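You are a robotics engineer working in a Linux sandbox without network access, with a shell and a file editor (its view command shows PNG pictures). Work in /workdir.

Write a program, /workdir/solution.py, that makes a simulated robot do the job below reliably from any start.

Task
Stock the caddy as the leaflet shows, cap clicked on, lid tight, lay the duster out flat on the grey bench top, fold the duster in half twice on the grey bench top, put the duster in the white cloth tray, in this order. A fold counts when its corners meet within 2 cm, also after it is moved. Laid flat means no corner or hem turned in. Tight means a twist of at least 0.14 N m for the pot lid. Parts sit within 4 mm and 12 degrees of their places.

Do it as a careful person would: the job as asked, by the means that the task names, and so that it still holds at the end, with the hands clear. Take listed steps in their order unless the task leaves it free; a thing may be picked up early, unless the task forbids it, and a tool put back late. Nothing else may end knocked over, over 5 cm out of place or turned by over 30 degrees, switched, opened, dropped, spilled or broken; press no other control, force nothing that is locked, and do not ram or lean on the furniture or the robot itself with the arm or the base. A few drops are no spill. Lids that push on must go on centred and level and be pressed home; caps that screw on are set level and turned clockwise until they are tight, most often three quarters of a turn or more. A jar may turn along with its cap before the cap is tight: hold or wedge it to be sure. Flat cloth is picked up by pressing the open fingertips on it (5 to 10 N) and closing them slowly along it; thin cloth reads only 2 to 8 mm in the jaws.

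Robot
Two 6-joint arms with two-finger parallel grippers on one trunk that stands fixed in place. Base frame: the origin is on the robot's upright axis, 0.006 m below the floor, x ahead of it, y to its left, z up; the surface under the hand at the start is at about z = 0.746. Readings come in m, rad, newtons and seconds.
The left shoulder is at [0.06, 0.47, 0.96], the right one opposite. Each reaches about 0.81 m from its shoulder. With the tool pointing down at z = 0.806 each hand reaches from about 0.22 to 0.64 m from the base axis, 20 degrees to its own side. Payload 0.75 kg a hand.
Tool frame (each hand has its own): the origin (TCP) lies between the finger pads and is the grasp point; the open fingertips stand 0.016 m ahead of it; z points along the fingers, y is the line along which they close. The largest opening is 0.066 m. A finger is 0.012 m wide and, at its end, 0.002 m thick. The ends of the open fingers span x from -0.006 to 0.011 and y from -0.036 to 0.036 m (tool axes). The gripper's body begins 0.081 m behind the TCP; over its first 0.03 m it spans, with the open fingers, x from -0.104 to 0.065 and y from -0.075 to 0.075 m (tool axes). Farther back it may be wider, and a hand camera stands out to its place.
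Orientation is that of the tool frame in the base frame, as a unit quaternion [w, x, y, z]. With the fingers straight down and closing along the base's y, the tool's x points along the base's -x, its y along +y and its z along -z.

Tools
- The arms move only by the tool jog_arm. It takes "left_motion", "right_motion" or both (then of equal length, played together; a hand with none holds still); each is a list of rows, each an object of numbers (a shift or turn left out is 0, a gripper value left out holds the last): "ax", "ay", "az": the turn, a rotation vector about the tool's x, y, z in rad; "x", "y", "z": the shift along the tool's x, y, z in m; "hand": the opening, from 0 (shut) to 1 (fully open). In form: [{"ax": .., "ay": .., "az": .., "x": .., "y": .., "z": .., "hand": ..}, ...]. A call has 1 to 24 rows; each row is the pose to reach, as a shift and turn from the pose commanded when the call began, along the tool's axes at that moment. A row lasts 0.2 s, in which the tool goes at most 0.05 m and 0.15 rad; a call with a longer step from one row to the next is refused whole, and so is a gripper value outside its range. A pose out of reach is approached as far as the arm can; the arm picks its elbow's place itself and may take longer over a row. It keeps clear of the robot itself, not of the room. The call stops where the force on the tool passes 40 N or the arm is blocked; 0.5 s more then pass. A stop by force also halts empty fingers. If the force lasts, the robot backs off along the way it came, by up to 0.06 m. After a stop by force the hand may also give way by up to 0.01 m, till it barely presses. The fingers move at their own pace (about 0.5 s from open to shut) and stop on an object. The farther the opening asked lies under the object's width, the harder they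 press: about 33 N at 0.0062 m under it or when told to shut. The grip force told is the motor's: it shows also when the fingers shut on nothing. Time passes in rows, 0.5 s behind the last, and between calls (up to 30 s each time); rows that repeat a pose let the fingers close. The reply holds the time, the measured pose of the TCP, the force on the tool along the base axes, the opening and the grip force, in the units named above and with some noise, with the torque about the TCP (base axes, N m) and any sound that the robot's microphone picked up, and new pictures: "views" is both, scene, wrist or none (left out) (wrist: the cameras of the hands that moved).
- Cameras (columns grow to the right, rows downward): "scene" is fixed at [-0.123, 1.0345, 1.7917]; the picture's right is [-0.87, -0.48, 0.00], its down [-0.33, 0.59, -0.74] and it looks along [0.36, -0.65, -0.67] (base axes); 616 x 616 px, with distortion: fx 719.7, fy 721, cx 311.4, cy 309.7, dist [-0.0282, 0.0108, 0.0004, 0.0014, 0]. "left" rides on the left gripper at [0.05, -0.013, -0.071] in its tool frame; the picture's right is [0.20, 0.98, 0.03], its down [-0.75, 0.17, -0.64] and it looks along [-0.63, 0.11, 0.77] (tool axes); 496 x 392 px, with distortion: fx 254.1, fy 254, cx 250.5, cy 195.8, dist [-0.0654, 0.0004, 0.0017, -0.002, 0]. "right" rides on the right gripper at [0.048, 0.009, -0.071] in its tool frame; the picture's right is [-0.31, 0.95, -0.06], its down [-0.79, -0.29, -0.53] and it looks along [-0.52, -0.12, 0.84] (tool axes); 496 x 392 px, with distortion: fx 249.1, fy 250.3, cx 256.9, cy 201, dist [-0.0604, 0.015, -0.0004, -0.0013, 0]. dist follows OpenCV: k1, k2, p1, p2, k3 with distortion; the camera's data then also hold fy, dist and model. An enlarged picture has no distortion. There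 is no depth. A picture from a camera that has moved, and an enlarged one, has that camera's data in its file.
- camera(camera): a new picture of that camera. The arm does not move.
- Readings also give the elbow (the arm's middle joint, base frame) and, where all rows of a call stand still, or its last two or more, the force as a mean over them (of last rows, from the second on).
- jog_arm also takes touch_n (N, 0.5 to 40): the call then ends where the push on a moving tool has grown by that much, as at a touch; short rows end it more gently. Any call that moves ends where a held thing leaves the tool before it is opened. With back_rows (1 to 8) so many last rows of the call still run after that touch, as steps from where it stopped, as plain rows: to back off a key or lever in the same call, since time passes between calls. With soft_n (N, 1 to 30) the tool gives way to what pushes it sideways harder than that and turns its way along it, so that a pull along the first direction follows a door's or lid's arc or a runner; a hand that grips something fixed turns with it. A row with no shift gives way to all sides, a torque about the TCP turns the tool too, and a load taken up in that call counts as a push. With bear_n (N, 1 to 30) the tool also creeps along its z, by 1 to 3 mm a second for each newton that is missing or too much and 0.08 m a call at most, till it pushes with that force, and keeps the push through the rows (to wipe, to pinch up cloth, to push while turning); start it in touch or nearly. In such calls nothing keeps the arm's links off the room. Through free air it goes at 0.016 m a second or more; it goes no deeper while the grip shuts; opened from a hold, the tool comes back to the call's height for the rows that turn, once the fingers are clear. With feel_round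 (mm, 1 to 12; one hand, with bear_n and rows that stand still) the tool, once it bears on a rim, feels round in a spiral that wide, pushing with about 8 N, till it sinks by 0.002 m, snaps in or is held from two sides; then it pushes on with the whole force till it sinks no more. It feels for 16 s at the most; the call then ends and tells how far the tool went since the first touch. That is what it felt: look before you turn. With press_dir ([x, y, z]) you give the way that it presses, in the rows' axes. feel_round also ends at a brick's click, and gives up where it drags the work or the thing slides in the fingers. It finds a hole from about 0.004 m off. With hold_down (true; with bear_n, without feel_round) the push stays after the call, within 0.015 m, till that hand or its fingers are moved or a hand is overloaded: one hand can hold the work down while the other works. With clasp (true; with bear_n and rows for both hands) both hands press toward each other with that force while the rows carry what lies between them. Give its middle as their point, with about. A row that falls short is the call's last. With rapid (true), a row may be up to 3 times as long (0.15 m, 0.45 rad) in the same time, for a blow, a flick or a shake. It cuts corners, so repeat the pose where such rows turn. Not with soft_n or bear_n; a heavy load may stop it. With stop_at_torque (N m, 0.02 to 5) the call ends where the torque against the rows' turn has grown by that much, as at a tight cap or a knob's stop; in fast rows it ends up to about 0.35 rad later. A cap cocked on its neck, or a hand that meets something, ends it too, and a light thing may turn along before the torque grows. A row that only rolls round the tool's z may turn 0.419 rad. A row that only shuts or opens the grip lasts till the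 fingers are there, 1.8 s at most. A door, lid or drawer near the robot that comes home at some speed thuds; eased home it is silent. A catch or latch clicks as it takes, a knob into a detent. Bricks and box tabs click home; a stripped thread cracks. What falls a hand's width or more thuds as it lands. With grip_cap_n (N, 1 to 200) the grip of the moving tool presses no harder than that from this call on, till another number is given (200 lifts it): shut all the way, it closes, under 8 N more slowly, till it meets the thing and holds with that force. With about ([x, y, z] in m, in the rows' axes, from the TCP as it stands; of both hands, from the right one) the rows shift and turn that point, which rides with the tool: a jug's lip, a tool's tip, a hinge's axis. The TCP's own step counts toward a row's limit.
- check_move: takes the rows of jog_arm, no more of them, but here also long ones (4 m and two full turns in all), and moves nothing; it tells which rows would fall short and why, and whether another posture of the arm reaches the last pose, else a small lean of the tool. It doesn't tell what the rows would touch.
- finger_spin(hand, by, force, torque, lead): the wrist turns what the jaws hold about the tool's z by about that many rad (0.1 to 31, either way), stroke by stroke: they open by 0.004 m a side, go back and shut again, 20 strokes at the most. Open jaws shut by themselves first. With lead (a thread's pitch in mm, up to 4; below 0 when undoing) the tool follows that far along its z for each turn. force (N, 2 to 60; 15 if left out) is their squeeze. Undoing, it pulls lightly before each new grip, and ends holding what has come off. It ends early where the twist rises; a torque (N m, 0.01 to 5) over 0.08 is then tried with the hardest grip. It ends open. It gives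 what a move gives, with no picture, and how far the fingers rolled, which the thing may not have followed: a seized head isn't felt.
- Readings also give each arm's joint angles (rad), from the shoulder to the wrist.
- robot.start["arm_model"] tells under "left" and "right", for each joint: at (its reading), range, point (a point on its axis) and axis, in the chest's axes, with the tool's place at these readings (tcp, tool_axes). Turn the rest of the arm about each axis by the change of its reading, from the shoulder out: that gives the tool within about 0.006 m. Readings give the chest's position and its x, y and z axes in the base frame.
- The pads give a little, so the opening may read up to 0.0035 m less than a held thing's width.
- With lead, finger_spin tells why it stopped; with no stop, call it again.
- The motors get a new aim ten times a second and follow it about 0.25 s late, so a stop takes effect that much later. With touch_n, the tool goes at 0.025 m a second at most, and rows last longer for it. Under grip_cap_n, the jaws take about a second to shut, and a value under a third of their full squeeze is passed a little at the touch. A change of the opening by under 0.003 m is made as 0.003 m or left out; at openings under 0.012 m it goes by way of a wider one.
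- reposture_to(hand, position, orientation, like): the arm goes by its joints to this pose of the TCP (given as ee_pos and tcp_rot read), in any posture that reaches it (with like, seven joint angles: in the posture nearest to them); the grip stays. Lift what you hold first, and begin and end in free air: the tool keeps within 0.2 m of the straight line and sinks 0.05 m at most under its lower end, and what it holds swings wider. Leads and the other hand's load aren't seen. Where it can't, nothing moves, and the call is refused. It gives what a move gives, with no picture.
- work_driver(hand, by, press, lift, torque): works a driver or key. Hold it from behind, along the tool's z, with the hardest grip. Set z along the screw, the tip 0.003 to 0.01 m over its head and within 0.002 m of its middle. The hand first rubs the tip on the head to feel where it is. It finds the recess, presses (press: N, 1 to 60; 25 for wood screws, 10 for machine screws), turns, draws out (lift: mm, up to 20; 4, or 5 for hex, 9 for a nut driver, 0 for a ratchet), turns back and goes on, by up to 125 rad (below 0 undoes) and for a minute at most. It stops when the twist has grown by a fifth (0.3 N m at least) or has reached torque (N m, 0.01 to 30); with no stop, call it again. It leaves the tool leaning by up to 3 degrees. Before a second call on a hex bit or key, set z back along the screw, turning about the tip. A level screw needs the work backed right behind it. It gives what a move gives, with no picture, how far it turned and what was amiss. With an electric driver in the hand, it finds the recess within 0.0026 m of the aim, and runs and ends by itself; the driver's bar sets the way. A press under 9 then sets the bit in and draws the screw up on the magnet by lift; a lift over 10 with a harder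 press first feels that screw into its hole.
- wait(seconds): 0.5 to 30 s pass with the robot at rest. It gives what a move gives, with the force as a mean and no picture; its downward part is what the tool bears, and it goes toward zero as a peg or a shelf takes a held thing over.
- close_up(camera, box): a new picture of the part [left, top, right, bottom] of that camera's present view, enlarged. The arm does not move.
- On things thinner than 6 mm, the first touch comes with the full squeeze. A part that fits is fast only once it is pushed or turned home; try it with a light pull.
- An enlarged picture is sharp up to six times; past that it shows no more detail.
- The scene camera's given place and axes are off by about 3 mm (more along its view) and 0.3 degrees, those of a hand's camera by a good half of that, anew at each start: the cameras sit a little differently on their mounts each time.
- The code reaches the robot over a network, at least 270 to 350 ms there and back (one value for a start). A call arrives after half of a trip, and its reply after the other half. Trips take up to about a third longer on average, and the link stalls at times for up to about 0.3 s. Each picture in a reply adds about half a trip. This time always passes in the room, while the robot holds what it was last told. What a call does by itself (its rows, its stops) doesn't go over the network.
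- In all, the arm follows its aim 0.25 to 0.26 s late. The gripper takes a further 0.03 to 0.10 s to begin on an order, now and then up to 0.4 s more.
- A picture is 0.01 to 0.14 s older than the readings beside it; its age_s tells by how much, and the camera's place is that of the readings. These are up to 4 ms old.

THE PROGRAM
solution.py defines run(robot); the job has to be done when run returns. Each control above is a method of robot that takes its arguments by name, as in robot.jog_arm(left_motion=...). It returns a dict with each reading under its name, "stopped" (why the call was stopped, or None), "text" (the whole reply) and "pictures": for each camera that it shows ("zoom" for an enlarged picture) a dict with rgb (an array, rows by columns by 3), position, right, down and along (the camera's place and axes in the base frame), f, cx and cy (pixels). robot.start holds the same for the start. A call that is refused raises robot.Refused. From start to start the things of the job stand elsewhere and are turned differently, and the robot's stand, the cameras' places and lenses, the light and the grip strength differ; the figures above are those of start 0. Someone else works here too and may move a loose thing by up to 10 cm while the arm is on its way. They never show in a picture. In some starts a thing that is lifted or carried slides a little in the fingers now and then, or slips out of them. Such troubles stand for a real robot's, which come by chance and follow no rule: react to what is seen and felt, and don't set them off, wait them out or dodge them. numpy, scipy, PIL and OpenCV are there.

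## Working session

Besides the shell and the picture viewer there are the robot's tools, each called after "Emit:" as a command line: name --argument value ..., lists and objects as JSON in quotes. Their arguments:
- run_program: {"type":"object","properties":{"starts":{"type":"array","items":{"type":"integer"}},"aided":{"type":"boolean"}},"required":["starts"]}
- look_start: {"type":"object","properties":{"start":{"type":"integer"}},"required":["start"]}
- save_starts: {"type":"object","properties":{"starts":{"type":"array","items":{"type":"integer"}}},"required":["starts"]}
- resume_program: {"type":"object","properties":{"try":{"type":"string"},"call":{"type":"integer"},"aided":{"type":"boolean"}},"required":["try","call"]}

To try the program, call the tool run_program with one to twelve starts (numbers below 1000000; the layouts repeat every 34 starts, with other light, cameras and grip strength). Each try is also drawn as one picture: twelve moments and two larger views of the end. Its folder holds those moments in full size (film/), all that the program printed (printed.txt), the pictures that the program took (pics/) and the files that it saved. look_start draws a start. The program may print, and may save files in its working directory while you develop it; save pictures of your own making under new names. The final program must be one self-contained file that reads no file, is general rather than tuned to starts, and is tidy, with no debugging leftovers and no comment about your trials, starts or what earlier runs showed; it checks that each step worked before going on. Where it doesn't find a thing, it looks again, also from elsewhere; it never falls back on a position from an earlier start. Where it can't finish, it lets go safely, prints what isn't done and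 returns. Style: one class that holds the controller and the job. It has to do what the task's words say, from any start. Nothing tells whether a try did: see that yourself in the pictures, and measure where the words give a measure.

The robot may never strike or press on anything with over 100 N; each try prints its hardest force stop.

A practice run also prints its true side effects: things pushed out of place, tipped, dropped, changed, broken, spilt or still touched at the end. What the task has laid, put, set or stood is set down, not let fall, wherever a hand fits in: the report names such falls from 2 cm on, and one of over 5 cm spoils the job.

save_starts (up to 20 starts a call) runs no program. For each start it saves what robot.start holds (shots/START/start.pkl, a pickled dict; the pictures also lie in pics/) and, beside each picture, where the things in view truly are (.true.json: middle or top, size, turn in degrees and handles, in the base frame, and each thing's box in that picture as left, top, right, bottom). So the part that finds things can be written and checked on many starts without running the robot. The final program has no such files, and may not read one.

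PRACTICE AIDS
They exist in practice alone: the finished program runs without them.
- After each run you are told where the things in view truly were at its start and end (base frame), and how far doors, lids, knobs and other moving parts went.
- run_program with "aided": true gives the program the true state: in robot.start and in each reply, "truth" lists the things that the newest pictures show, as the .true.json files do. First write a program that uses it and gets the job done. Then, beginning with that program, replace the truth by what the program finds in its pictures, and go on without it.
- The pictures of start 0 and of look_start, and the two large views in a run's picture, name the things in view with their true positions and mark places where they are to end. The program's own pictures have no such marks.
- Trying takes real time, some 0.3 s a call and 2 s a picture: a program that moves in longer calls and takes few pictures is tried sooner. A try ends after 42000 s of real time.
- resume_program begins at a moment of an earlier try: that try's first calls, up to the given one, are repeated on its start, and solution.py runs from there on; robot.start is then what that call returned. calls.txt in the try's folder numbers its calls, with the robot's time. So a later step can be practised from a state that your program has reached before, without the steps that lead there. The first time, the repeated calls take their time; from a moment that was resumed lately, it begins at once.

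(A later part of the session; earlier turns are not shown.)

View /workdir/tmp/b.png

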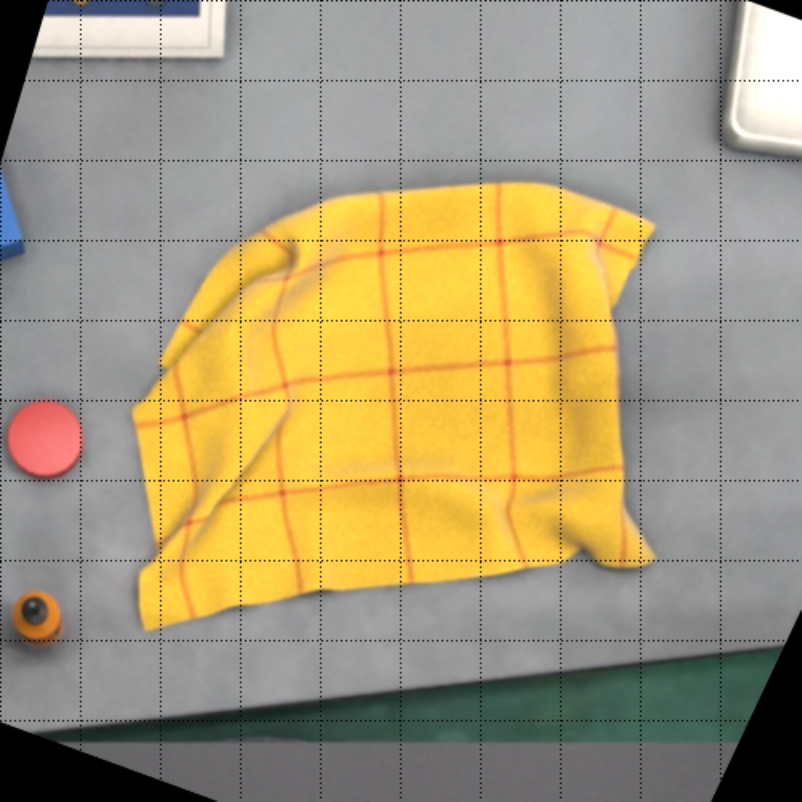

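Emit:
resume_program --try "009_start8" --call 59 --aided true

```text
start 8: the program ran to its end; ended at 144 s after 12 calls; force stops 0; side effects: none; picture: runs/010_start8/film.png
truly, at the start (base frame, m): care caddy middle [0.506, 0.292, 0.752], turned -72.0 degrees; spray can middle [0.313, 0.435, 0.787], turned -8.0 degrees; grease pot middle [0.398, 0.459, 0.763], turned 59.0 degrees; oil bottle middle [0.256, 0.177, 0.787], turned -63.0 degrees; wire brush middle [0.407, -0.386, 0.75], turned -71.0 degrees; brass rod middle [0.364, -0.401, 0.754], turned 57.0 degrees; polishing stone middle [0.317, -0.402, 0.755], turned -23.0 degrees; can cap middle [0.333, 0.29, 0.75], turned 75.0 degrees; pot lid middle [0.372, 0.174, 0.743], turned 154.0 degrees; duster middle [0.48, -0.038, 0.753], its own corners [[0.389, 0.001, 0.738], [0.392, -0.11, 0.738], [0.566, -0.027, 0.738], [0.48, 0.085, 0.738]], 33% lying open; grey bench top top [0.566, -0.018, 0.737], turned -83.0 degrees; white cloth tray top [0.633, -0.377, 0.741], turned -98.0 degrees
truly, at the end (base frame, m): care caddy middle [0.506, 0.292, 0.752], turned -72.0 degrees; spray can middle [0.313, 0.435, 0.787], turned -8.0 degrees; grease pot middle [0.398, 0.459, 0.763], turned 59.0 degrees; oil bottle middle [0.256, 0.177, 0.787], turned -63.0 degrees; wire brush middle [0.407, -0.386, 0.75], turned -71.0 degrees; brass rod middle [0.364, -0.401, 0.754], turned 57.0 degrees; polishing stone middle [0.317, -0.402, 0.755], turned -23.0 degrees; can cap middle [0.333, 0.29, 0.75], turned 75.0 degrees; pot lid middle [0.372, 0.174, 0.743], turned 154.0 degrees; duster middle [0.408, -0.041, 0.743], its own corners [[0.286, 0.113, 0.738], [0.297, -0.215, 0.738], [0.499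, -0.192, 0.738], [0.516, 0.142, 0.738]], 79% lying open; grey bench top top [0.566, -0.018, 0.737], turned -83.0 degrees; white cloth tray top [0.633, -0.377, 0.741], turned -98.0 degrees; tool rest middle [0.357, -0.424, 0.743], turned -123.0 degrees; leaflet middle [0.707, 0.273, 0.869], turned -90.0 degrees; cloth tray middle [0.633, -0.377, 0.749], turned -98.0 degrees
```

```bash
cd /workdir; tmp/last.sh 4 380 7
```

```text
/workdir/runs/010_start8
[61 126.2] hang [[491, 113, 268], [495, -205, 303], [495, -182, 95], [547, 129, 116]] 0.17 0.325 [0.0022, 0.0019] 5 {}
[61 126.2] [-8.3  3.4 -3. ] [-8.7 -2.3 -5.2] 0.2924
[63 128.5] hang [[490, 106, 258], [493, -210, 302], [495, -180, 94], [535, 125, 105]] 0.16 0.324 [0.0022, 0.0022] 9 {}
[63 128.5] [ 3.1 -5.2  2.6] [4.3 5.6 0.9] 0.2999
[67 136.6] laid [[298, 118, 0], [292, -202, 13], [500, -195, 1], [516, 140, 1]] 0.75 0.034 [0.0022, 0.0019] 31 {}
[71 143.4] end [[288, 110, 1], [299, -218, 1], [501, -195, 1], [518, 139, 1]] 0.79 0.03 [0.0403, 0.0401] 39 {}
[71 143.4] MARK flat real 39 cpu 1
```

View /workdir/tmp/a.png

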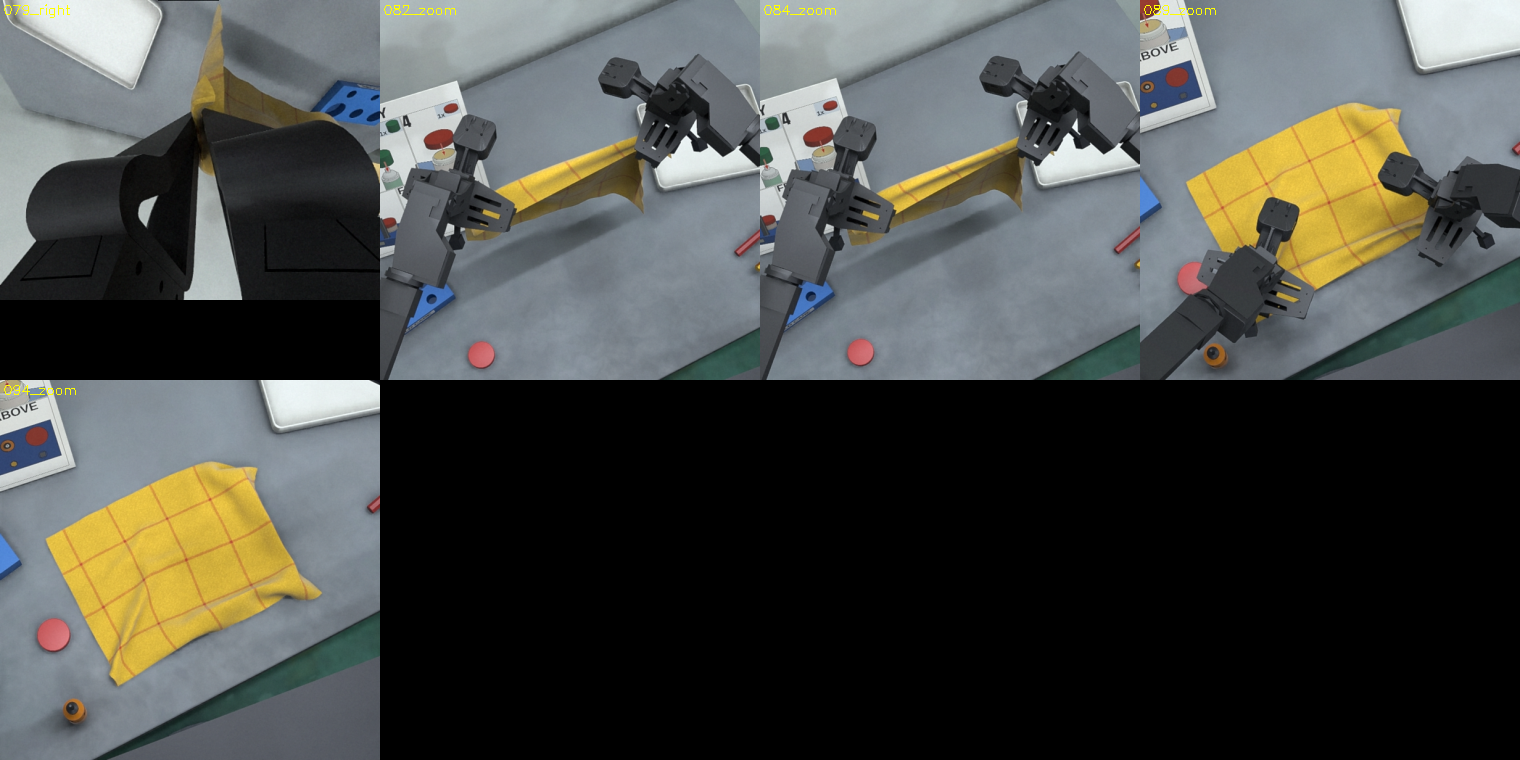

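```bash
cd /workdir && cat >> tmp/c0.py <<'E'
def hold(j,x,z,d,step=.025,yaw=.7,y=-.05,**o): both(j,{h:(pointing_down(yaw*SENSE[h]),L(j,[x,y-SENSE[h]*d/2],z)) for h in HANDS},step,**o)
def span(j): return length(tips(j,'left')-tips(j,'right'))
def stretch(j,x,z,d0,yaw=.7):
    for d in np.arange(d0,.4,.012):
        hold(j,x,z,d,yaw=yaw);j.note('stretch',d,span(j),j.force('left'),j.force('right'))
        if span(j)<d-.007:break
    return span(j)
E
cat tmp/c0.py - > tmp/x3.py <<'E'
STATE='/workdir/runs/010_start8/state_71_flat.pkl'
def experiment(j):
    C=snap(j,'start')
    for it,(w,ins) in enumerate(((.03,.015),(.03,.008))):
        mid=C.mean(0)
        pinch(j,{h:(pointing_down(SENSE[h]*(.78-np.pi/2)),L(j,c+ins*unit(flat(mid-c)))) for h,c in zip(HANDS,C)},w,4)
        for h in HANDS: j.look(h,tips(j,h)+box_corners((.06,.06,.02)))
        yaw=.78-np.pi/2
        hold(j,.36,.12,.27,yaw=yaw);hold(j,.48,.29,.28,yaw=yaw);d=stretch(j,.48,.29,.3,yaw)-.006;snap(j,'hang',hh=.3)
        hold(j,.55,.22,d,yaw=yaw);hold(j,.38,.04,d,yaw=yaw);hold(j,.3,.003,d,yaw=yaw);snap(j,'laid',c=L(j,[.44,-.05]))
        j.play({h:[j.aim[h]]*8 for h in HANDS},{h:np.r_[0,0,0,np.linspace(.008,w,5)] for h in HANDS},bear_n=2);hold(j,.3,.12,d,yaw=yaw);park(j)
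        C=snap(j,'end');j.mark('flat')
E
python3 build.py tmp/x3.py
```

```text
(no output)
```

Emit:
resume_program --try "010_start8" --call 71 --aided true

```text
start 8: the program ran to its end; ended at 200 s after 27 calls; force stops 0; side effects: none; picture: runs/011_start8/film.png
truly, at the start (base frame, m): care caddy middle [0.506, 0.292, 0.752], turned -72.0 degrees; spray can middle [0.313, 0.435, 0.787], turned -8.0 degrees; grease pot middle [0.398, 0.459, 0.763], turned 59.0 degrees; oil bottle middle [0.256, 0.177, 0.787], turned -63.0 degrees; wire brush middle [0.407, -0.386, 0.75], turned -71.0 degrees; brass rod middle [0.364, -0.401, 0.754], turned 57.0 degrees; polishing stone middle [0.317, -0.402, 0.755], turned -23.0 degrees; can cap middle [0.333, 0.29, 0.75], turned 75.0 degrees; pot lid middle [0.372, 0.174, 0.743], turned 154.0 degrees; duster middle [0.48, -0.038, 0.753], its own corners [[0.389, 0.001, 0.738], [0.392, -0.11, 0.738], [0.566, -0.027, 0.738], [0.48, 0.085, 0.738]], 33% lying open; grey bench top top [0.566, -0.018, 0.737], turned -83.0 degrees; white cloth tray top [0.633, -0.377, 0.741], turned -98.0 degrees
truly, at the end (base frame, m): care caddy middle [0.506, 0.292, 0.752], turned -72.0 degrees; spray can middle [0.313, 0.435, 0.787], turned -8.0 degrees; oil bottle middle [0.256, 0.177, 0.787], turned -63.0 degrees; wire brush middle [0.407, -0.386, 0.75], turned -71.0 degrees; brass rod middle [0.364, -0.401, 0.754], turned 57.0 degrees; polishing stone middle [0.317, -0.402, 0.755], turned -23.0 degrees; can cap middle [0.333, 0.29, 0.75], turned 75.0 degrees; pot lid middle [0.372, 0.174, 0.743], turned 154.0 degrees; duster middle [0.407, -0.201, 0.748], its own corners [[0.398, -0.206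, 0.742], [0.292, -0.256, 0.738], [0.46, -0.313, 0.738], [0.426, -0.053, 0.738]], 40% lying open; grey bench top top [0.566, -0.018, 0.737], turned -83.0 degrees; white cloth tray top [0.633, -0.377, 0.741], turned -98.0 degrees; tool rest middle [0.357, -0.424, 0.743], turned -123.0 degrees; leaflet middle [0.707, 0.273, 0.869], turned -90.0 degrees; cloth tray middle [0.633, -0.377, 0.749], turned -98.0 degrees
wn(SENSE[h]*(.78-np.pi/2)),L(j,c+ins*unit(flat(mid-c)))) for h,c in zip(HANDS,C)},w,4)
    ~~~~~^^^^^^^^^^^^^^^^^^^^^^^^^^^^^^^^^^^^^^^^^^^^^^^^^^^^^^^^^^^^^^^^^^^^^^^^^^^^^^^^^^^^^^^^^^^^^^^^^^^^^^^^
  File "solution.py", line 957, in pinch
    j.follow({h:j.route(h,j.posture(h,j.within_reach(h,R,p+.09*UP))) for h,(R,p) in G.items()},{h:w for h in G})
    ~~~~~~~~^^^^^^^^^^^^^^^^^^^^^^^^^^^^^^^^^^^^^^^^^^^^^^^^^^^^^^^^^^^^^^^^^^^^^^^^^^^^^^^^^^^^^^^^^^^^^^^^^^^^
  File "solution.py", line 588, in follow
    raise RuntimeError("a way leads out of reach")
RuntimeError: a way leads out of reach
```

```bash
cd /workdir; tmp/last.sh 5 340 10
```

```text
/workdir/runs/011_start8
[72 143.7] start [[288, 110, 1], [299, -218, 1], [501, -195, 1], [518, 139, 1]] 0.79 0.03 [0.0403, 0.0401] 1 {}
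[76 161.9] pinched left 0.0 [0.2 0.  6.4] [-0.69  3.82  2.54] lean 0.0
[76 161.9] pinched right 0.0022 [-0.7  0.   7. ] [1.68 4.2  1.78] lean 0.0
[81 170.2] stretch 0.3 0.3006 [ 2.1 -0.4 -2.1] [8.2 5.4 2.6]
[82 171.9] stretch 0.312 0.3109 [ 5.1 -4.4  1. ] [7.1 5.  2.9]
[83 173.5] stretch 0.324 0.3239 [ 0.9 -2.4 -1.8] [8.6 5.1 2.7]
[84 175.2] stretch 0.336 0.3348 [ 7.5 -6.   2.9] [7.7 4.  3.5]
[85 176.8] stretch 0.348 0.3477 [ 6.9 -3.9  2.4] [8.  4.3 3.1]
[86 178.2] stretch 0.36 0.3586 [ 1.8 -0.7 -2.3] [8.6 3.7 3. ]
[87 179.7] stretch 0.372 0.3715 [ 7.5 -6.1  3.9] [8.2 3.8 2.8]
[88 181.2] stretch 0.384 0.3845 [-0.5  0.4  1. ] [7.1 3.1 2.2]
[89 182.6] stretch 0.396 0.3973 [-0.5 -0.1 -0.7] [7.8 3.9 1.3]
[90 182.6] hang [[436, -212, 4], [489, -259, 287], [442, -319, 61], [457, -45, 1]] 0.28 0.303 [0.0, 0.0022] 92 {}
[94 190.6] laid [[399, -209, 5], [311, -255, 0], [462, -316, 1], [428, -56, 1]] 0.4 0.055 [0.0, 0.0022] 115 {}
[98 199.6] end [[400, -209, 5], [294, -259, 1], [462, -316, 1], [428, -56, 1]] 0.4 0.054 [0.0295, 0.0295] 131 {}
[98 199.6] MARK flat real 131 cpu 1
[98 199.6] Traceback (most recent call last):
  File "solution.py", line 932, in run
    try: experiment(job)
         ~~~~~~~~~~^^^^^
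  File "solution.py", line 976, in experiment
    pinch(j,{h:(pointing_down(SENSE[h]*(.78-np.pi/2)),L(j,c+ins*unit(flat(mid-c)))) for h,c in zip(HANDS,C)},w,4)
    ~~~~~^^^^^^^^^^^^^^^^^^^^^^^^^^^^^^^^^^^^^^^^^^^^^^^^^^^^^^^^^^^^^^^^^^^^^^^^^^^^^^^^^^^^^^^^^^^^^^^^^^^^^^^^
  File "solution.py", line 957, in pinch
    j.follow({h:j.route(h,j.posture(h,j.within_reach(h,R,p+.09*UP))) for h,(R,p) in G.items()},{h:w for h in G})
    ~~~~~~~~^^^^^^^^^^^^^^^^^^^^^^^^^^^^^^^^^^^^^^^^^^^^^^^^^^^^^^^^^^^^^^^^^^^^^^^^^^^^^^^^^^^^^^^^^^^^^^^^^^^^
  File "solution.py", line 588, in follow
    raise RuntimeError("a way leads out of reach")
RuntimeError: a way leads out of reach
```

View /workdir/tmp/a.png

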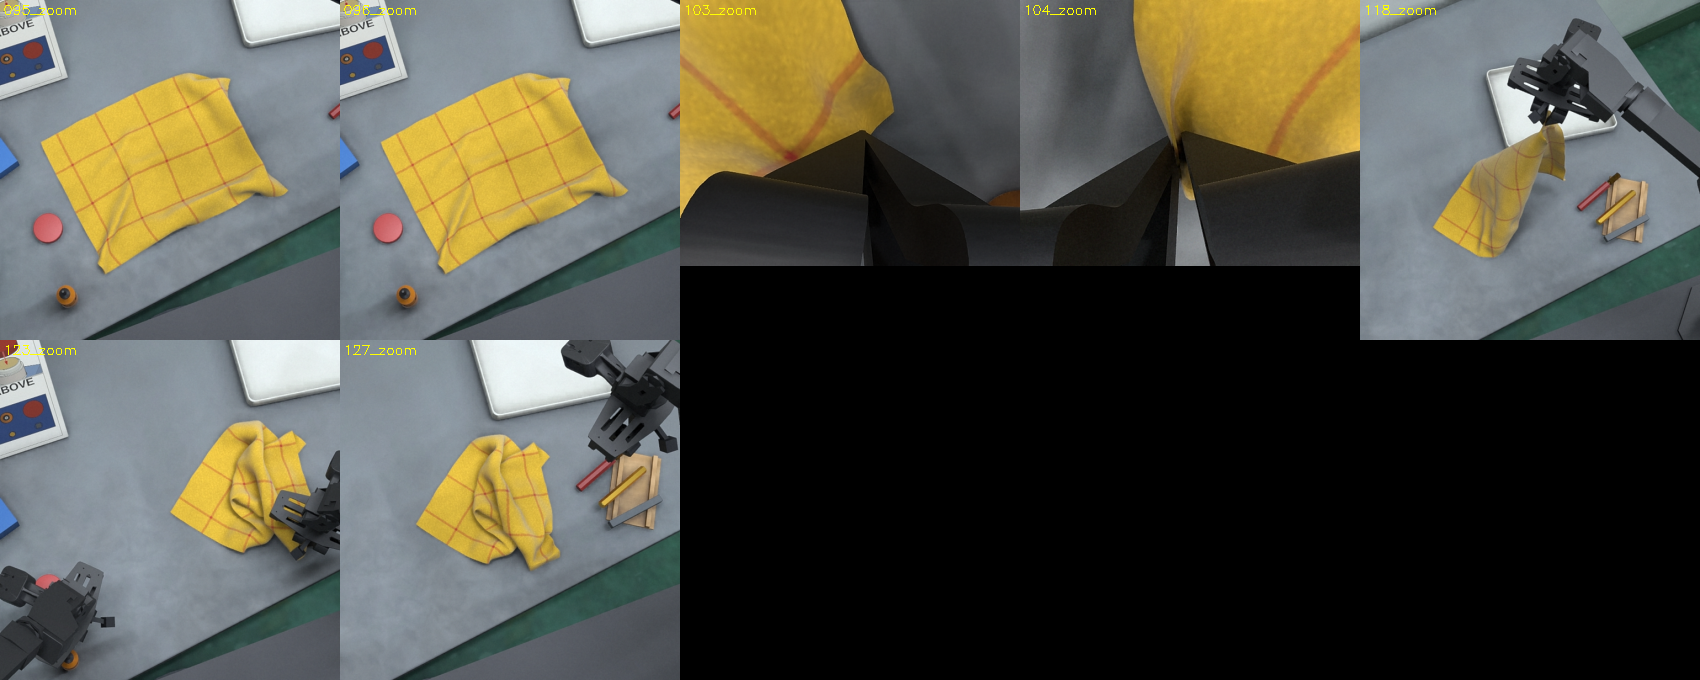

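```bash
cd /workdir && cat >> tmp/c0.py <<'E'
def press(j,G,W,depth=.005):
    G={h:(j.within_reach(h,R,p-.01*UP,True)[:3,:3],p) for h,(R,p) in G.items()}
    j.follow({h:j.route(h,j.posture(h,j.within_reach(h,R,p+.06*UP))) for h,(R,p) in G.items()},W)
    both(j,{h:(R,p+.014*UP) for h,(R,p) in G.items()})
    j.play({h:j.lead(h,[j.posture(h,pose(R,p+z*UP-R@TIPS)) for z in (.008,.002,-depth)]) for h,(R,p) in G.items()})
    for h in G: j.note('pressed',h,j.force(h),(tips(j,h)-G[h][1])*1000,'lean',np.degrees(np.arccos(-G[h][0][2,2])))
    return G
def jaws(j,W,rate=.006):
    n=int(max(abs(w-j.width(h)) for h,w in W.items())/rate)+1
    j.play({h:[j.aim[h]]*n for h in W},{h:np.linspace(j.width(h),w,n+1)[1:] for h,w in W.items()});j.note('jaws',[j.width(h) for h in W],round(time.time()-j.t0))
E
cat tmp/c0.py - > tmp/x3.py <<'E'
STATE='/workdir/runs/010_start8/state_71_flat.pkl'
def experiment(j):
    tests=[(((.502,.123),-.8,.03),((.47,-.10),.7,.03),.005),
           (((.502,.123),-.8,.02),((.42,-.12),.7,.02),.005),
           (((.44,.115),-1.57,.03),((.47,-.14),.7,.045),.002),
           (((.40,.118),0,.04),((.53,-.10),1.3,.03),.005),
           (((.508,.129),-.8,.04),((.40,-.10),.7,.03),.010),
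           ]
    for l,r,depth in tests:
        G={h:(pointing_down(t[1]),L(j,t[0])) for h,t in zip(HANDS,(l,r))};W={h:t[2] for h,t in zip(HANDS,(l,r))}
        j.note(l,r,depth);G=press(j,G,W,depth)
        def pics():
            for h in HANDS: j.look(h,tips(j,h)+box_corners((.08,.08,.02)))
        pics();jaws(j,{h:0 for h in HANDS});pics();jaws(j,W,.01);both(j,{h:(R,p+.04*UP) for h,(R,p) in G.items()});pics()
    park(j);snap(j,'end')
E
python3 build.py tmp/x3.py
```

```text
(no output)
```

Emit:
resume_program --try "010_start8" --call 71 --aided true

```text
start 8: the program ran to its end; ended at 280 s after 62 calls; force stops 0; side effects: none; picture: runs/012_start8/film.png
truly, at the start (base frame, m): care caddy middle [0.506, 0.292, 0.752], turned -72.0 degrees; spray can middle [0.313, 0.435, 0.787], turned -8.0 degrees; grease pot middle [0.398, 0.459, 0.763], turned 59.0 degrees; oil bottle middle [0.256, 0.177, 0.787], turned -63.0 degrees; wire brush middle [0.407, -0.386, 0.75], turned -71.0 degrees; brass rod middle [0.364, -0.401, 0.754], turned 57.0 degrees; polishing stone middle [0.317, -0.402, 0.755], turned -23.0 degrees; can cap middle [0.333, 0.29, 0.75], turned 75.0 degrees; pot lid middle [0.372, 0.174, 0.743], turned 154.0 degrees; duster middle [0.48, -0.038, 0.753], its own corners [[0.389, 0.001, 0.738], [0.392, -0.11, 0.738], [0.566, -0.027, 0.738], [0.48, 0.085, 0.738]], 33% lying open; grey bench top top [0.566, -0.018, 0.737], turned -83.0 degrees; white cloth tray top [0.633, -0.377, 0.741], turned -98.0 degrees
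truly, at the end (base frame, m): care caddy middle [0.506, 0.292, 0.752], turned -72.0 degrees; spray can middle [0.313, 0.435, 0.787], turned -8.0 degrees; grease pot middle [0.398, 0.459, 0.763], turned 59.0 degrees; oil bottle middle [0.256, 0.177, 0.787], turned -63.0 degrees; wire brush middle [0.407, -0.386, 0.75], turned -71.0 degrees; brass rod middle [0.364, -0.401, 0.754], turned 57.0 degrees; polishing stone middle [0.317, -0.402, 0.755], turned -23.0 degrees; can cap middle [0.333, 0.29, 0.75], turned 75.0 degrees; pot lid middle [0.372, 0.174, 0.743], turned 154.0 degrees; duster middle [0.433, -0.034, 0.739], its own corners [[0.282, 0.117, 0.738], [0.315, -0.208, 0.738], [0.578, -0.201, 0.742], [0.544, 0.146, 0.738]], 92% lying open; grey bench top top [0.566, -0.018, 0.737], turned -83.0 degrees; white cloth tray top [0.633, -0.377, 0.741], turned -98.0 degrees; leaflet middle [0.707, 0.273, 0.869], turned -90.0 degrees; tool rest middle [0.357, -0.424, 0.743], turned -123.0 degrees; cloth tray middle [0.633, -0.377, 0.749], turned -98.0 degrees
```

```bash
cd /workdir; tmp/last.sh 6 260 31
```

```text
/workdir/runs/012_start8
[71 143.7] ((0.502, 0.123), -0.8, 0.03) ((0.47, -0.1), 0.7, 0.03) 0.005
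[74 150.2] pressed left [-6.2  4.8  8. ] [0.78 0.05 1.89] lean 0.0
[74 150.2] pressed right [-5.6 -4.9  8.5] [1.66 3.91 1.71] lean 0.0
[77 159.9] jaws [0.0022, 0.0] 33
[80 162.5] jaws [0.0298, 0.0293] 44
[83 164.1] ((0.502, 0.123), -0.8, 0.02) ((0.42, -0.12), 0.7, 0.02) 0.005
[86 169.9] pressed left [-6.4  4.7  6.3] [ 1.9  -1.34  1.91] lean 0.0
[86 169.9] pressed right [-5.  -4.3 11.4] [1.74 2.98 1.6 ] lean 0.0
[89 174.1] jaws [0.0012, 0.0] 68
[92 181.6] jaws [0.0199, 0.0192] 90
[95 183.3] ((0.44, 0.115), -1.57, 0.03) ((0.47, -0.14), 0.7, 0.045) 0.002
[98 189.9] pressed left [-3.5  2.8  3.4] [ 2.08 -1.68  2.5 ] lean 0.0
[98 189.9] pressed right [-3.9 -4.3  9.5] [0.83 0.25 1.72] lean 0.0
[101 208.8] jaws [0.0022, 0.0019] 142
[104 212.1] jaws [0.03, 0.0444] 152
[107 213.8] ((0.4, 0.118), 0, 0.04) ((0.53, -0.1), 1.3, 0.03) 0.005
[110 221.6] pressed left [-2.8  2.9 11.4] [ 0.31 -0.59  1.64] lean 0.0
[110 221.6] pressed right [-2.3 -1.3  9.3] [1.87 2.94 2.13] lean 5.1029
[113 235.9] jaws [0.0024, 0.0] 196
[116 243.4] jaws [0.0398, 0.029] 215
[119 245.0] ((0.508, 0.129), -0.8, 0.04) ((0.4, -0.1), 0.7, 0.03) 0.01
[122 251.6] pressed left [-5.6  2.9 11.5] [ 4.54 -3.54  1.95] lean 0.0
[122 251.6] pressed right [-4.2 -4.9 15.5] [5.9  3.99 1.27] lean 0.0
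[125 265.6]    >> jog_arm stopped in row 6 (right hand): the held thing left the tool; the commanded pose is now the measured one | stopped in row 6 (right hand): the held thing left the tool; the commanded pose is now the measured one
[125 265.6] jaws [0.0055, 0.0036] 265
[128 273.3] jaws [0.0398, 0.0302] 287
[133 279.0] end [[284, 114, 1], [317, -211, 1], [580, -204, 5], [546, 143, 1]] 0.92 0.02 [0.0401, 0.0305] 294 {}
```

View /workdir/tmp/a.png

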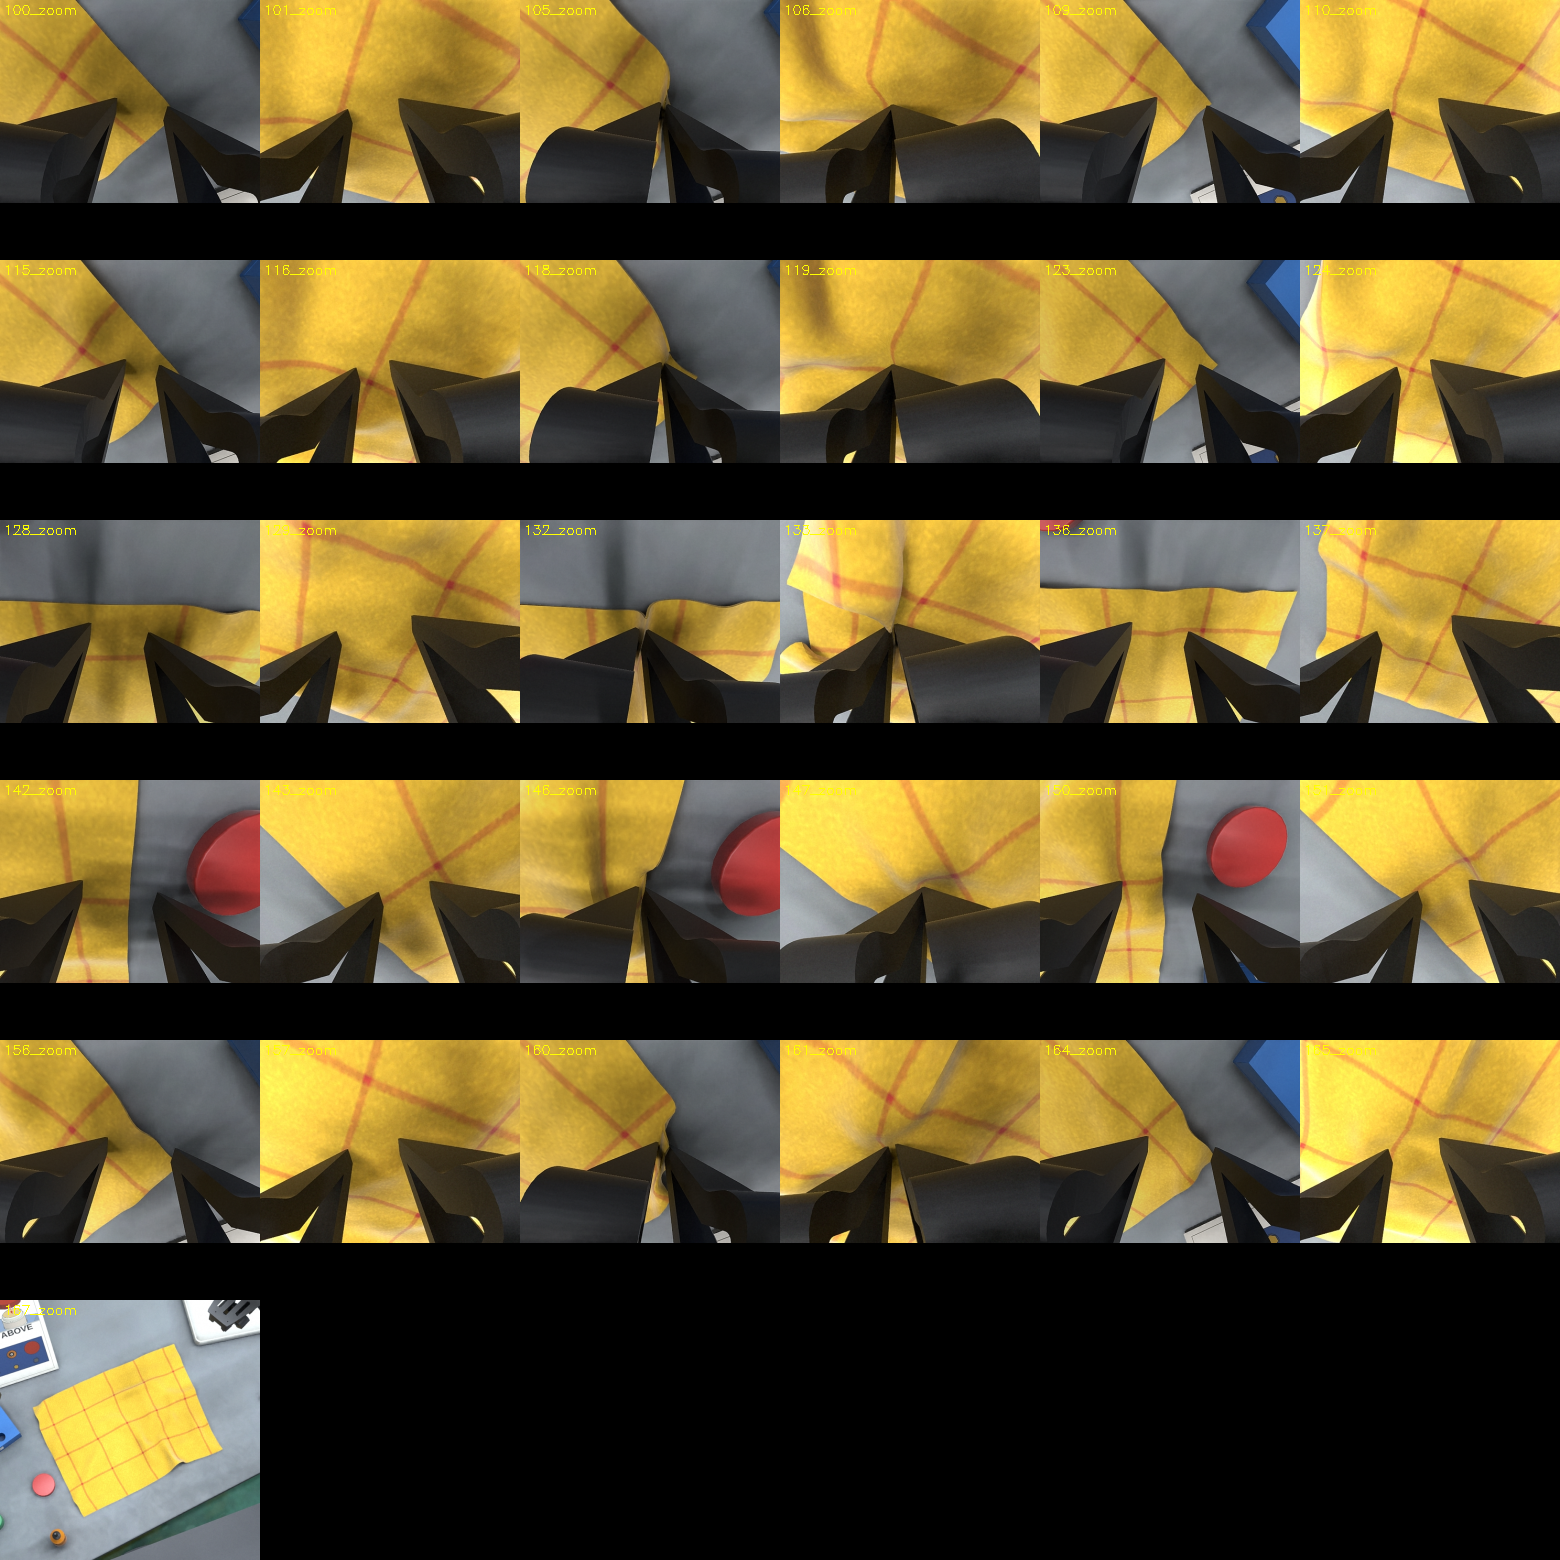

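```bash
cd /workdir && cat >> tmp/c0.py <<'E'
def resync(j):
    j.call('wait',seconds=.5)
    for h in HANDS: j.lose_aim(h)
def jaw_rot(h,p,d):
    a=bearing(d)+np.pi/2;r=bearing(p-SHOULDER[h]);return pointing_down(r+wrap(2*(a-r))/2)
def sweep(j,G,out,w0,w1,z,n=8):
    W=np.linspace(w0,w1,n+1)[1:]
    j.play({h:j.lead(h,[j.posture(h,pose(R,p+out[h]*w/2+z*UP-R@TIPS)) for w in W]) for h,(R,p) in G.items()},{h:W for h in G})
def nip(j,P,out,w=.035,depth=.004):
    G=press(j,{h:(jaw_rot(h,p,out[h]),p+out[h]*w/2) for h,p in P.items()},{h:w for h in P},depth);G={h:(G[h][0],P[h]) for h in P}
    W=np.linspace(w,0,9)[1:]
    j.play({h:[backward(h,shifted(forward(h,j.aim[h]),out[h]*(v-w)/2)) for v in W] for h in P},{h:W for h in P})
    j.play({h:[j.aim[h]] for h in P},{h:0 for h in P})
    for h in P: j.note('nip',h,j.width(h),(tips(j,h)-P[h])*1000);j.look(h,tips(j,h)+box_corners((.08,.08,.02)))
    return G
def arc(j,G,E,height,n=16):
    S=j.eased(n);A=S*np.pi;P={}
    for h,(R,p) in G.items():
        P[h]=[]
        for a in A:
            T=between(pose(R,p),pose(*E[h]),(1-np.cos(a))/4+a/np.pi/2);P[h].append(j.posture(h,j.within_reach(h,T[:3,:3],T[:3,3]+height*np.sin(a)*UP)))
    j.follow(P)
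def letgo(j,E,out,w=.03):
    for h in E: j.look(h,tips(j,h)+box_corners((.08,.08,.02)));j.note('at',(tips(j,h)-E[h][1])*1000,j.width(h))
    sweep(j,E,out,0,w,0,4);both(j,{h:(R,p+out[h]*.04+.008*UP) for h,(R,p) in E.items()},.01);both(j,{h:(R,p+out[h]*.04+.08*UP) for h,(R,p) in E.items()})
E
cat tmp/c0.py - > tmp/x3.py <<'E'
STATE='/workdir/runs/010_start8/state_71_flat.pkl'
def experiment(j):
    resync(j);C=np.array([L(j,c) for c in snap(j,'start')]);u=unit(C[2]+C[3]-C[0]-C[1]);v=np.cross(UP,u)
    G=nip(j,{'left':C[3]-.022*u-.015*v,'right':C[2]-.022*u+.015*v},{h:u for h in HANDS})
    E={h:(turn(-v*.5)@G[h][0],p+.006*UP) for h,p in {'left':C[0]+.02*u-.015*v,'right':C[1]+.02*u+.015*v}.items()}
    arc(j,G,E,.09);letgo(j,E,{h:-u for h in HANDS});park(j)
    D=snap(j,'fold1');j.mark('fold1')
    a,b=L(j,D[0]+.066*u),L(j,D[1]+.066*u);v=unit(a-b)
    h='right';G=nip(j,{h:a-.025*v},{h:v},.045)
    E={h:(turn(u*.5)@jaw_rot(h,a,v),b+.022*v+.008*UP)}
    arc(j,G,E,.12);letgo(j,E,{h:-v});park(j)
    D=snap(j,'fold2',r=.17);j.mark('fold2')
E
python3 build.py tmp/x3.py
```

```text
(no output)
```

Emit:
resume_program --try "012_start8" --call 133 --aided true

```text
start 8: the program ran to its end; ended at 305 s after 17 calls; force stops 0; side effects: none; picture: runs/013_start8/film.png
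truly, at the start (base frame, m): care caddy middle [0.506, 0.292, 0.752], turned -72.0 degrees; spray can middle [0.313, 0.435, 0.787], turned -8.0 degrees; grease pot middle [0.398, 0.459, 0.763], turned 59.0 degrees; oil bottle middle [0.256, 0.177, 0.787], turned -63.0 degrees; wire brush middle [0.407, -0.386, 0.75], turned -71.0 degrees; brass rod middle [0.364, -0.401, 0.754], turned 57.0 degrees; polishing stone middle [0.317, -0.402, 0.755], turned -23.0 degrees; can cap middle [0.333, 0.29, 0.75], turned 75.0 degrees; pot lid middle [0.372, 0.174, 0.743], turned 154.0 degrees; duster middle [0.48, -0.038, 0.753], its own corners [[0.389, 0.001, 0.738], [0.392, -0.11, 0.738], [0.566, -0.027, 0.738], [0.48, 0.085, 0.738]], 33% lying open; grey bench top top [0.566, -0.018, 0.737], turned -83.0 degrees; white cloth tray top [0.633, -0.377, 0.741], turned -98.0 degrees
truly, at the end (base frame, m): care caddy middle [0.506, 0.292, 0.752], turned -72.0 degrees; spray can middle [0.313, 0.435, 0.787], turned -8.0 degrees; grease pot middle [0.398, 0.459, 0.763], turned 59.0 degrees; oil bottle middle [0.256, 0.177, 0.787], turned -63.0 degrees; wire brush middle [0.407, -0.386, 0.75], turned -71.0 degrees; brass rod middle [0.364, -0.401, 0.754], turned 57.0 degrees; polishing stone middle [0.317, -0.402, 0.755], turned -23.0 degrees; can cap middle [0.333, 0.29, 0.75], turned 75.0 degrees; pot lid middle [0.372, 0.174, 0.743], turned 154.0 degrees; duster middle [0.422, -0.037, 0.738], its own corners [[0.269, 0.124, 0.738], [0.302, -0.223, 0.738], [0.567, -0.202, 0.748], [0.531, 0.14, 0.748]], 97% lying open; grey bench top top [0.566, -0.018, 0.737], turned -83.0 degrees; white cloth tray top [0.633, -0.377, 0.741], turned -98.0 degrees; tool rest middle [0.357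, -0.424, 0.743], turned -123.0 degrees; leaflet middle [0.707, 0.273, 0.869], turned -90.0 degrees; cloth tray middle [0.633, -0.377, 0.749], turned -98.0 degrees
v},{h:v},.045)
                ~~~^^^^^^^^^^^^^^^^^^^^^^^^^^^
  File "solution.py", line 990, in nip
    G=press(j,{h:(jaw_rot(h,p,out[h]),p+out[h]*w/2) for h,p in P.items()},{h:w for h in P},depth);G={h:(G[h][0],P[h]) for h in P}
  File "solution.py", line 973, in press
    j.follow({h:j.route(h,j.posture(h,j.within_reach(h,R,p+.06*UP))) for h,(R,p) in G.items()},W)
    ~~~~~~~~^^^^^^^^^^^^^^^^^^^^^^^^^^^^^^^^^^^^^^^^^^^^^^^^^^^^^^^^^^^^^^^^^^^^^^^^^^^^^^^^^^^^^
  File "solution.py", line 588, in follow
    raise RuntimeError("a way leads out of reach")
RuntimeError: a way leads out of reach
```

```bash
cd /workdir; tmp/last.sh 3 480 9
```

```text
/workdir/runs/013_start8
[73 280.9] start [[284, 114, 1], [317, -211, 1], [580, -204, 5], [546, 143, 1]] 0.92 0.02 [0.0401, 0.0305] 2 {}
[76 287.6] pressed left [-6.1  5.   8.7] [2.19 0.04 2.74] lean 5.6401
[76 287.6] pressed right [-8.1 -4.5  4.2] [1.48 1.57 2.09] lean 1.2086
[78 291.1] nip left 0.0 [10.28 -0.21  3.07]
[79 291.1] nip right 0.0024 [ 9.33 -0.11  2.02]
[81 294.3]    >> jog_arm stopped in row 4 (left hand): the held thing left the tool; the commanded pose is now the measured one | stopped in row 4 (left hand): the held thing left the tool; the commanded pose is now the measured one
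[82 294.3] at [189.31  21.4   36.67] 0.0
[83 294.3] at [191.84   1.99  41.47] 0.0019
[85 299.1]    >> jog_arm None | left hand out of reach, approached as far as the arm can: row 2 (row 2: the arm would meet the robot's body; short by 0.009 m and 0.0 rad)
[86 300.2]    >> jog_arm None | left hand out of reach, approached as far as the arm can: row 1 (row 1: the arm would meet the robot's body; short by 0.013 m and 0.0 rad)
[88 304.0] fold1 [[271, 121, 1], [304, -226, 1], [569, -205, 11], [533, 137, 11]] 0.97 0.011 [0.0305, 0.0295] 56 {}
[88 304.0] MARK fold1 real 56 cpu 1
[88 304.0] Traceback (most recent call last):
  File "solution.py", line 932, in run
    try: experiment(job)
         ~~~~~~~~~~^^^^^
  File "solution.py", line 1014, in experiment
    h='right';G=nip(j,{h:a-.025*v},{h:v},.045)
                ~~~^^^^^^^^^^^^^^^^^^^^^^^^^^^
  File "solution.py", line 990, in nip
    G=press(j,{h:(jaw_rot(h,p,out[h]),p+out[h]*w/2) for h,p in P.items()},{h:w for h in P},depth);G={h:(G[h][0],P[h]) for h in P}
  File "solution.py", line 973, in press
    j.follow({h:j.route(h,j.posture(h,j.within_reach(h,R,p+.06*UP))) for h,(R,p) in G.items()},W)
    ~~~~~~~~^^^^^^^^^^^^^^^^^^^^^^^^^^^^^^^^^^^^^^^^^^^^^^^^^^^^^^^^^^^^^^^^^^^^^^^^^^^^^^^^^^^^^
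  File "solution.py", line 588, in follow
    raise RuntimeError("a way leads out of reach")
RuntimeError: a way leads out of reach
```

View /workdir/tmp/a.png

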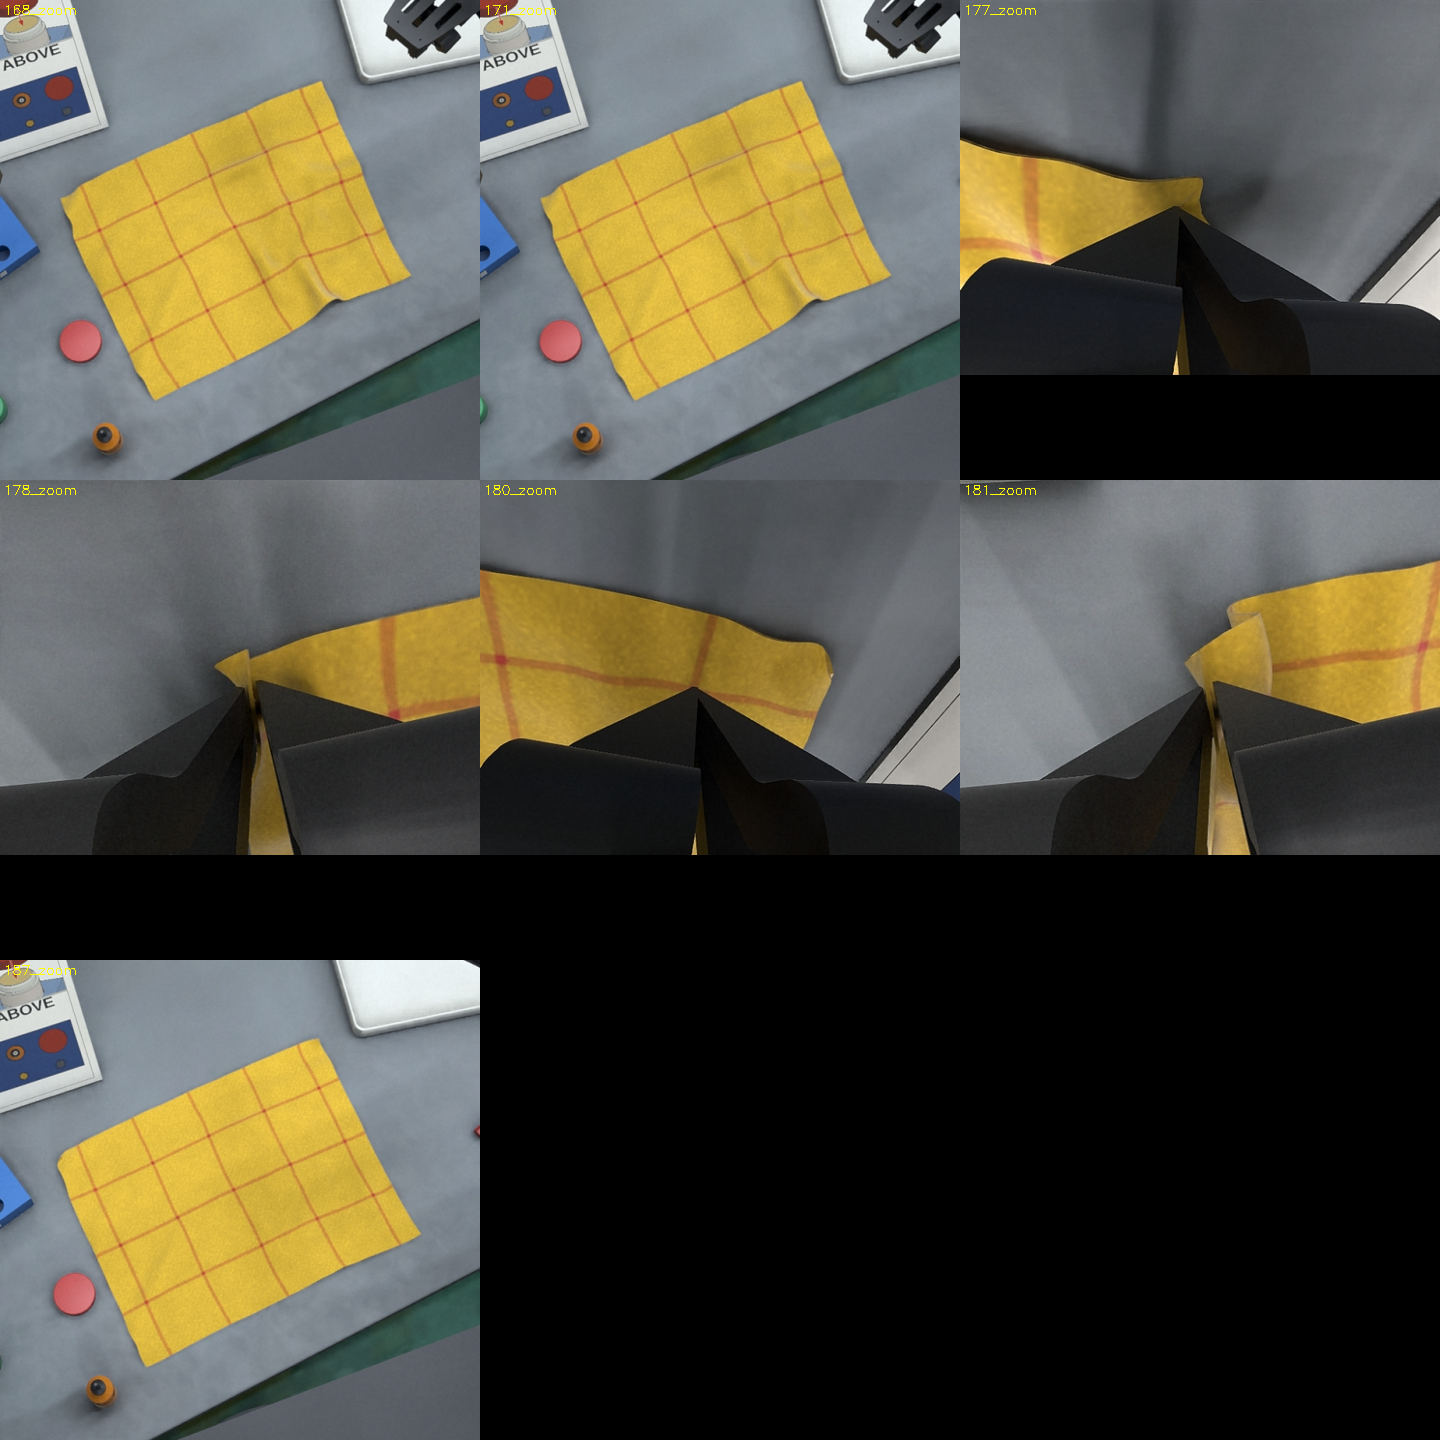

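```bash
cd /workdir && cat >> tmp/c0.py <<'E'
def grab(j,G,w=.045,f=5):
    todo=dict(G);done={}
    for k in range(3):
        g=press(j,todo,{h:w for h in todo},.002)
        j.play({h:[j.aim[h]]*9 for h in g},{h:np.r_[w,w,np.linspace(w,0,7)] for h in g},bear_n=f)
        j.play({h:[j.aim[h]] for h in g},{h:0 for h in g})
        for h in g:
            j.note('grab',h,j.width(h),j.force(h),(tips(j,h)-g[h][1])*1000);j.look(h,tips(j,h)+box_corners((.1,.1,.02)));done[h]=g[h]
            if j.width(h)>.0008: del todo[h]
        if not todo: break
        j.play({h:[j.aim[h]] for h in todo},{h:w for h in todo});w=min(.066,w+.01);f+=2
    return done
def drape(j,G,d,drop,extra=.03,tilt=0.):
    """lift, go against d by drop, come down along d"""
    both(j,{h:(R,p+(drop+.02)*UP) for h,(R,p) in G.items()},.02);snap(j,'hang',hh=.2)
    both(j,{h:(R,p+(drop+.0)*UP-d*(drop+extra)*.6) for h,(R,p) in G.items()},.02)
    E={h:(turn(np.cross(UP,d)*tilt)@R,p+.006*UP+d*(drop+extra)*.4) for h,(R,p) in G.items()}
    both(j,{h:(R,p-d*extra*.7+.01*UP) for h,(R,p) in E.items()},.015);both(j,E,.01)
    for h in E: j.look(h,tips(j,h)+box_corners((.1,.1,.02)))
    sweep(j,E,{h:d for h in E},0,.02,0,3);both(j,{h:(R,p+d*.02+.07*UP) for h,(R,p) in E.items()},.015)
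    return E
E
cat tmp/c0.py - > tmp/x3.py <<'E'
STATE='/workdir/runs/013_start8/state_88_fold1.pkl'
def experiment(j):
    j.n=150;resync(j);C=np.array([L(j,c) for c in snap(j,'start')]);u=unit(C[2]+C[3]-C[0]-C[1]);v=np.cross(UP,u)
    P={'left':(C[0]+C[3])/2-.025*v,'right':(C[1]+C[2])/2+.025*v}
    G=grab(j,{h:(jaw_rot(h,p,u),p) for h,p in P.items()},.04)
    E=drape(j,G,-u,.135);park(j)
    D=snap(j,'fold1');j.mark('fold1')
    p=L(j,D.mean(0)-.066*u);h='right'
    G=grab(j,{h:(jaw_rot(h,p,v),p)},.06)
    E=drape(j,G,-v,.18);park(j)
    D=snap(j,'fold2',r=.17);j.mark('fold2')
E
python3 build.py tmp/x3.py; tail -1 runs/013_start8/calls.txt
```

```text
150 304.4 s close_up
```

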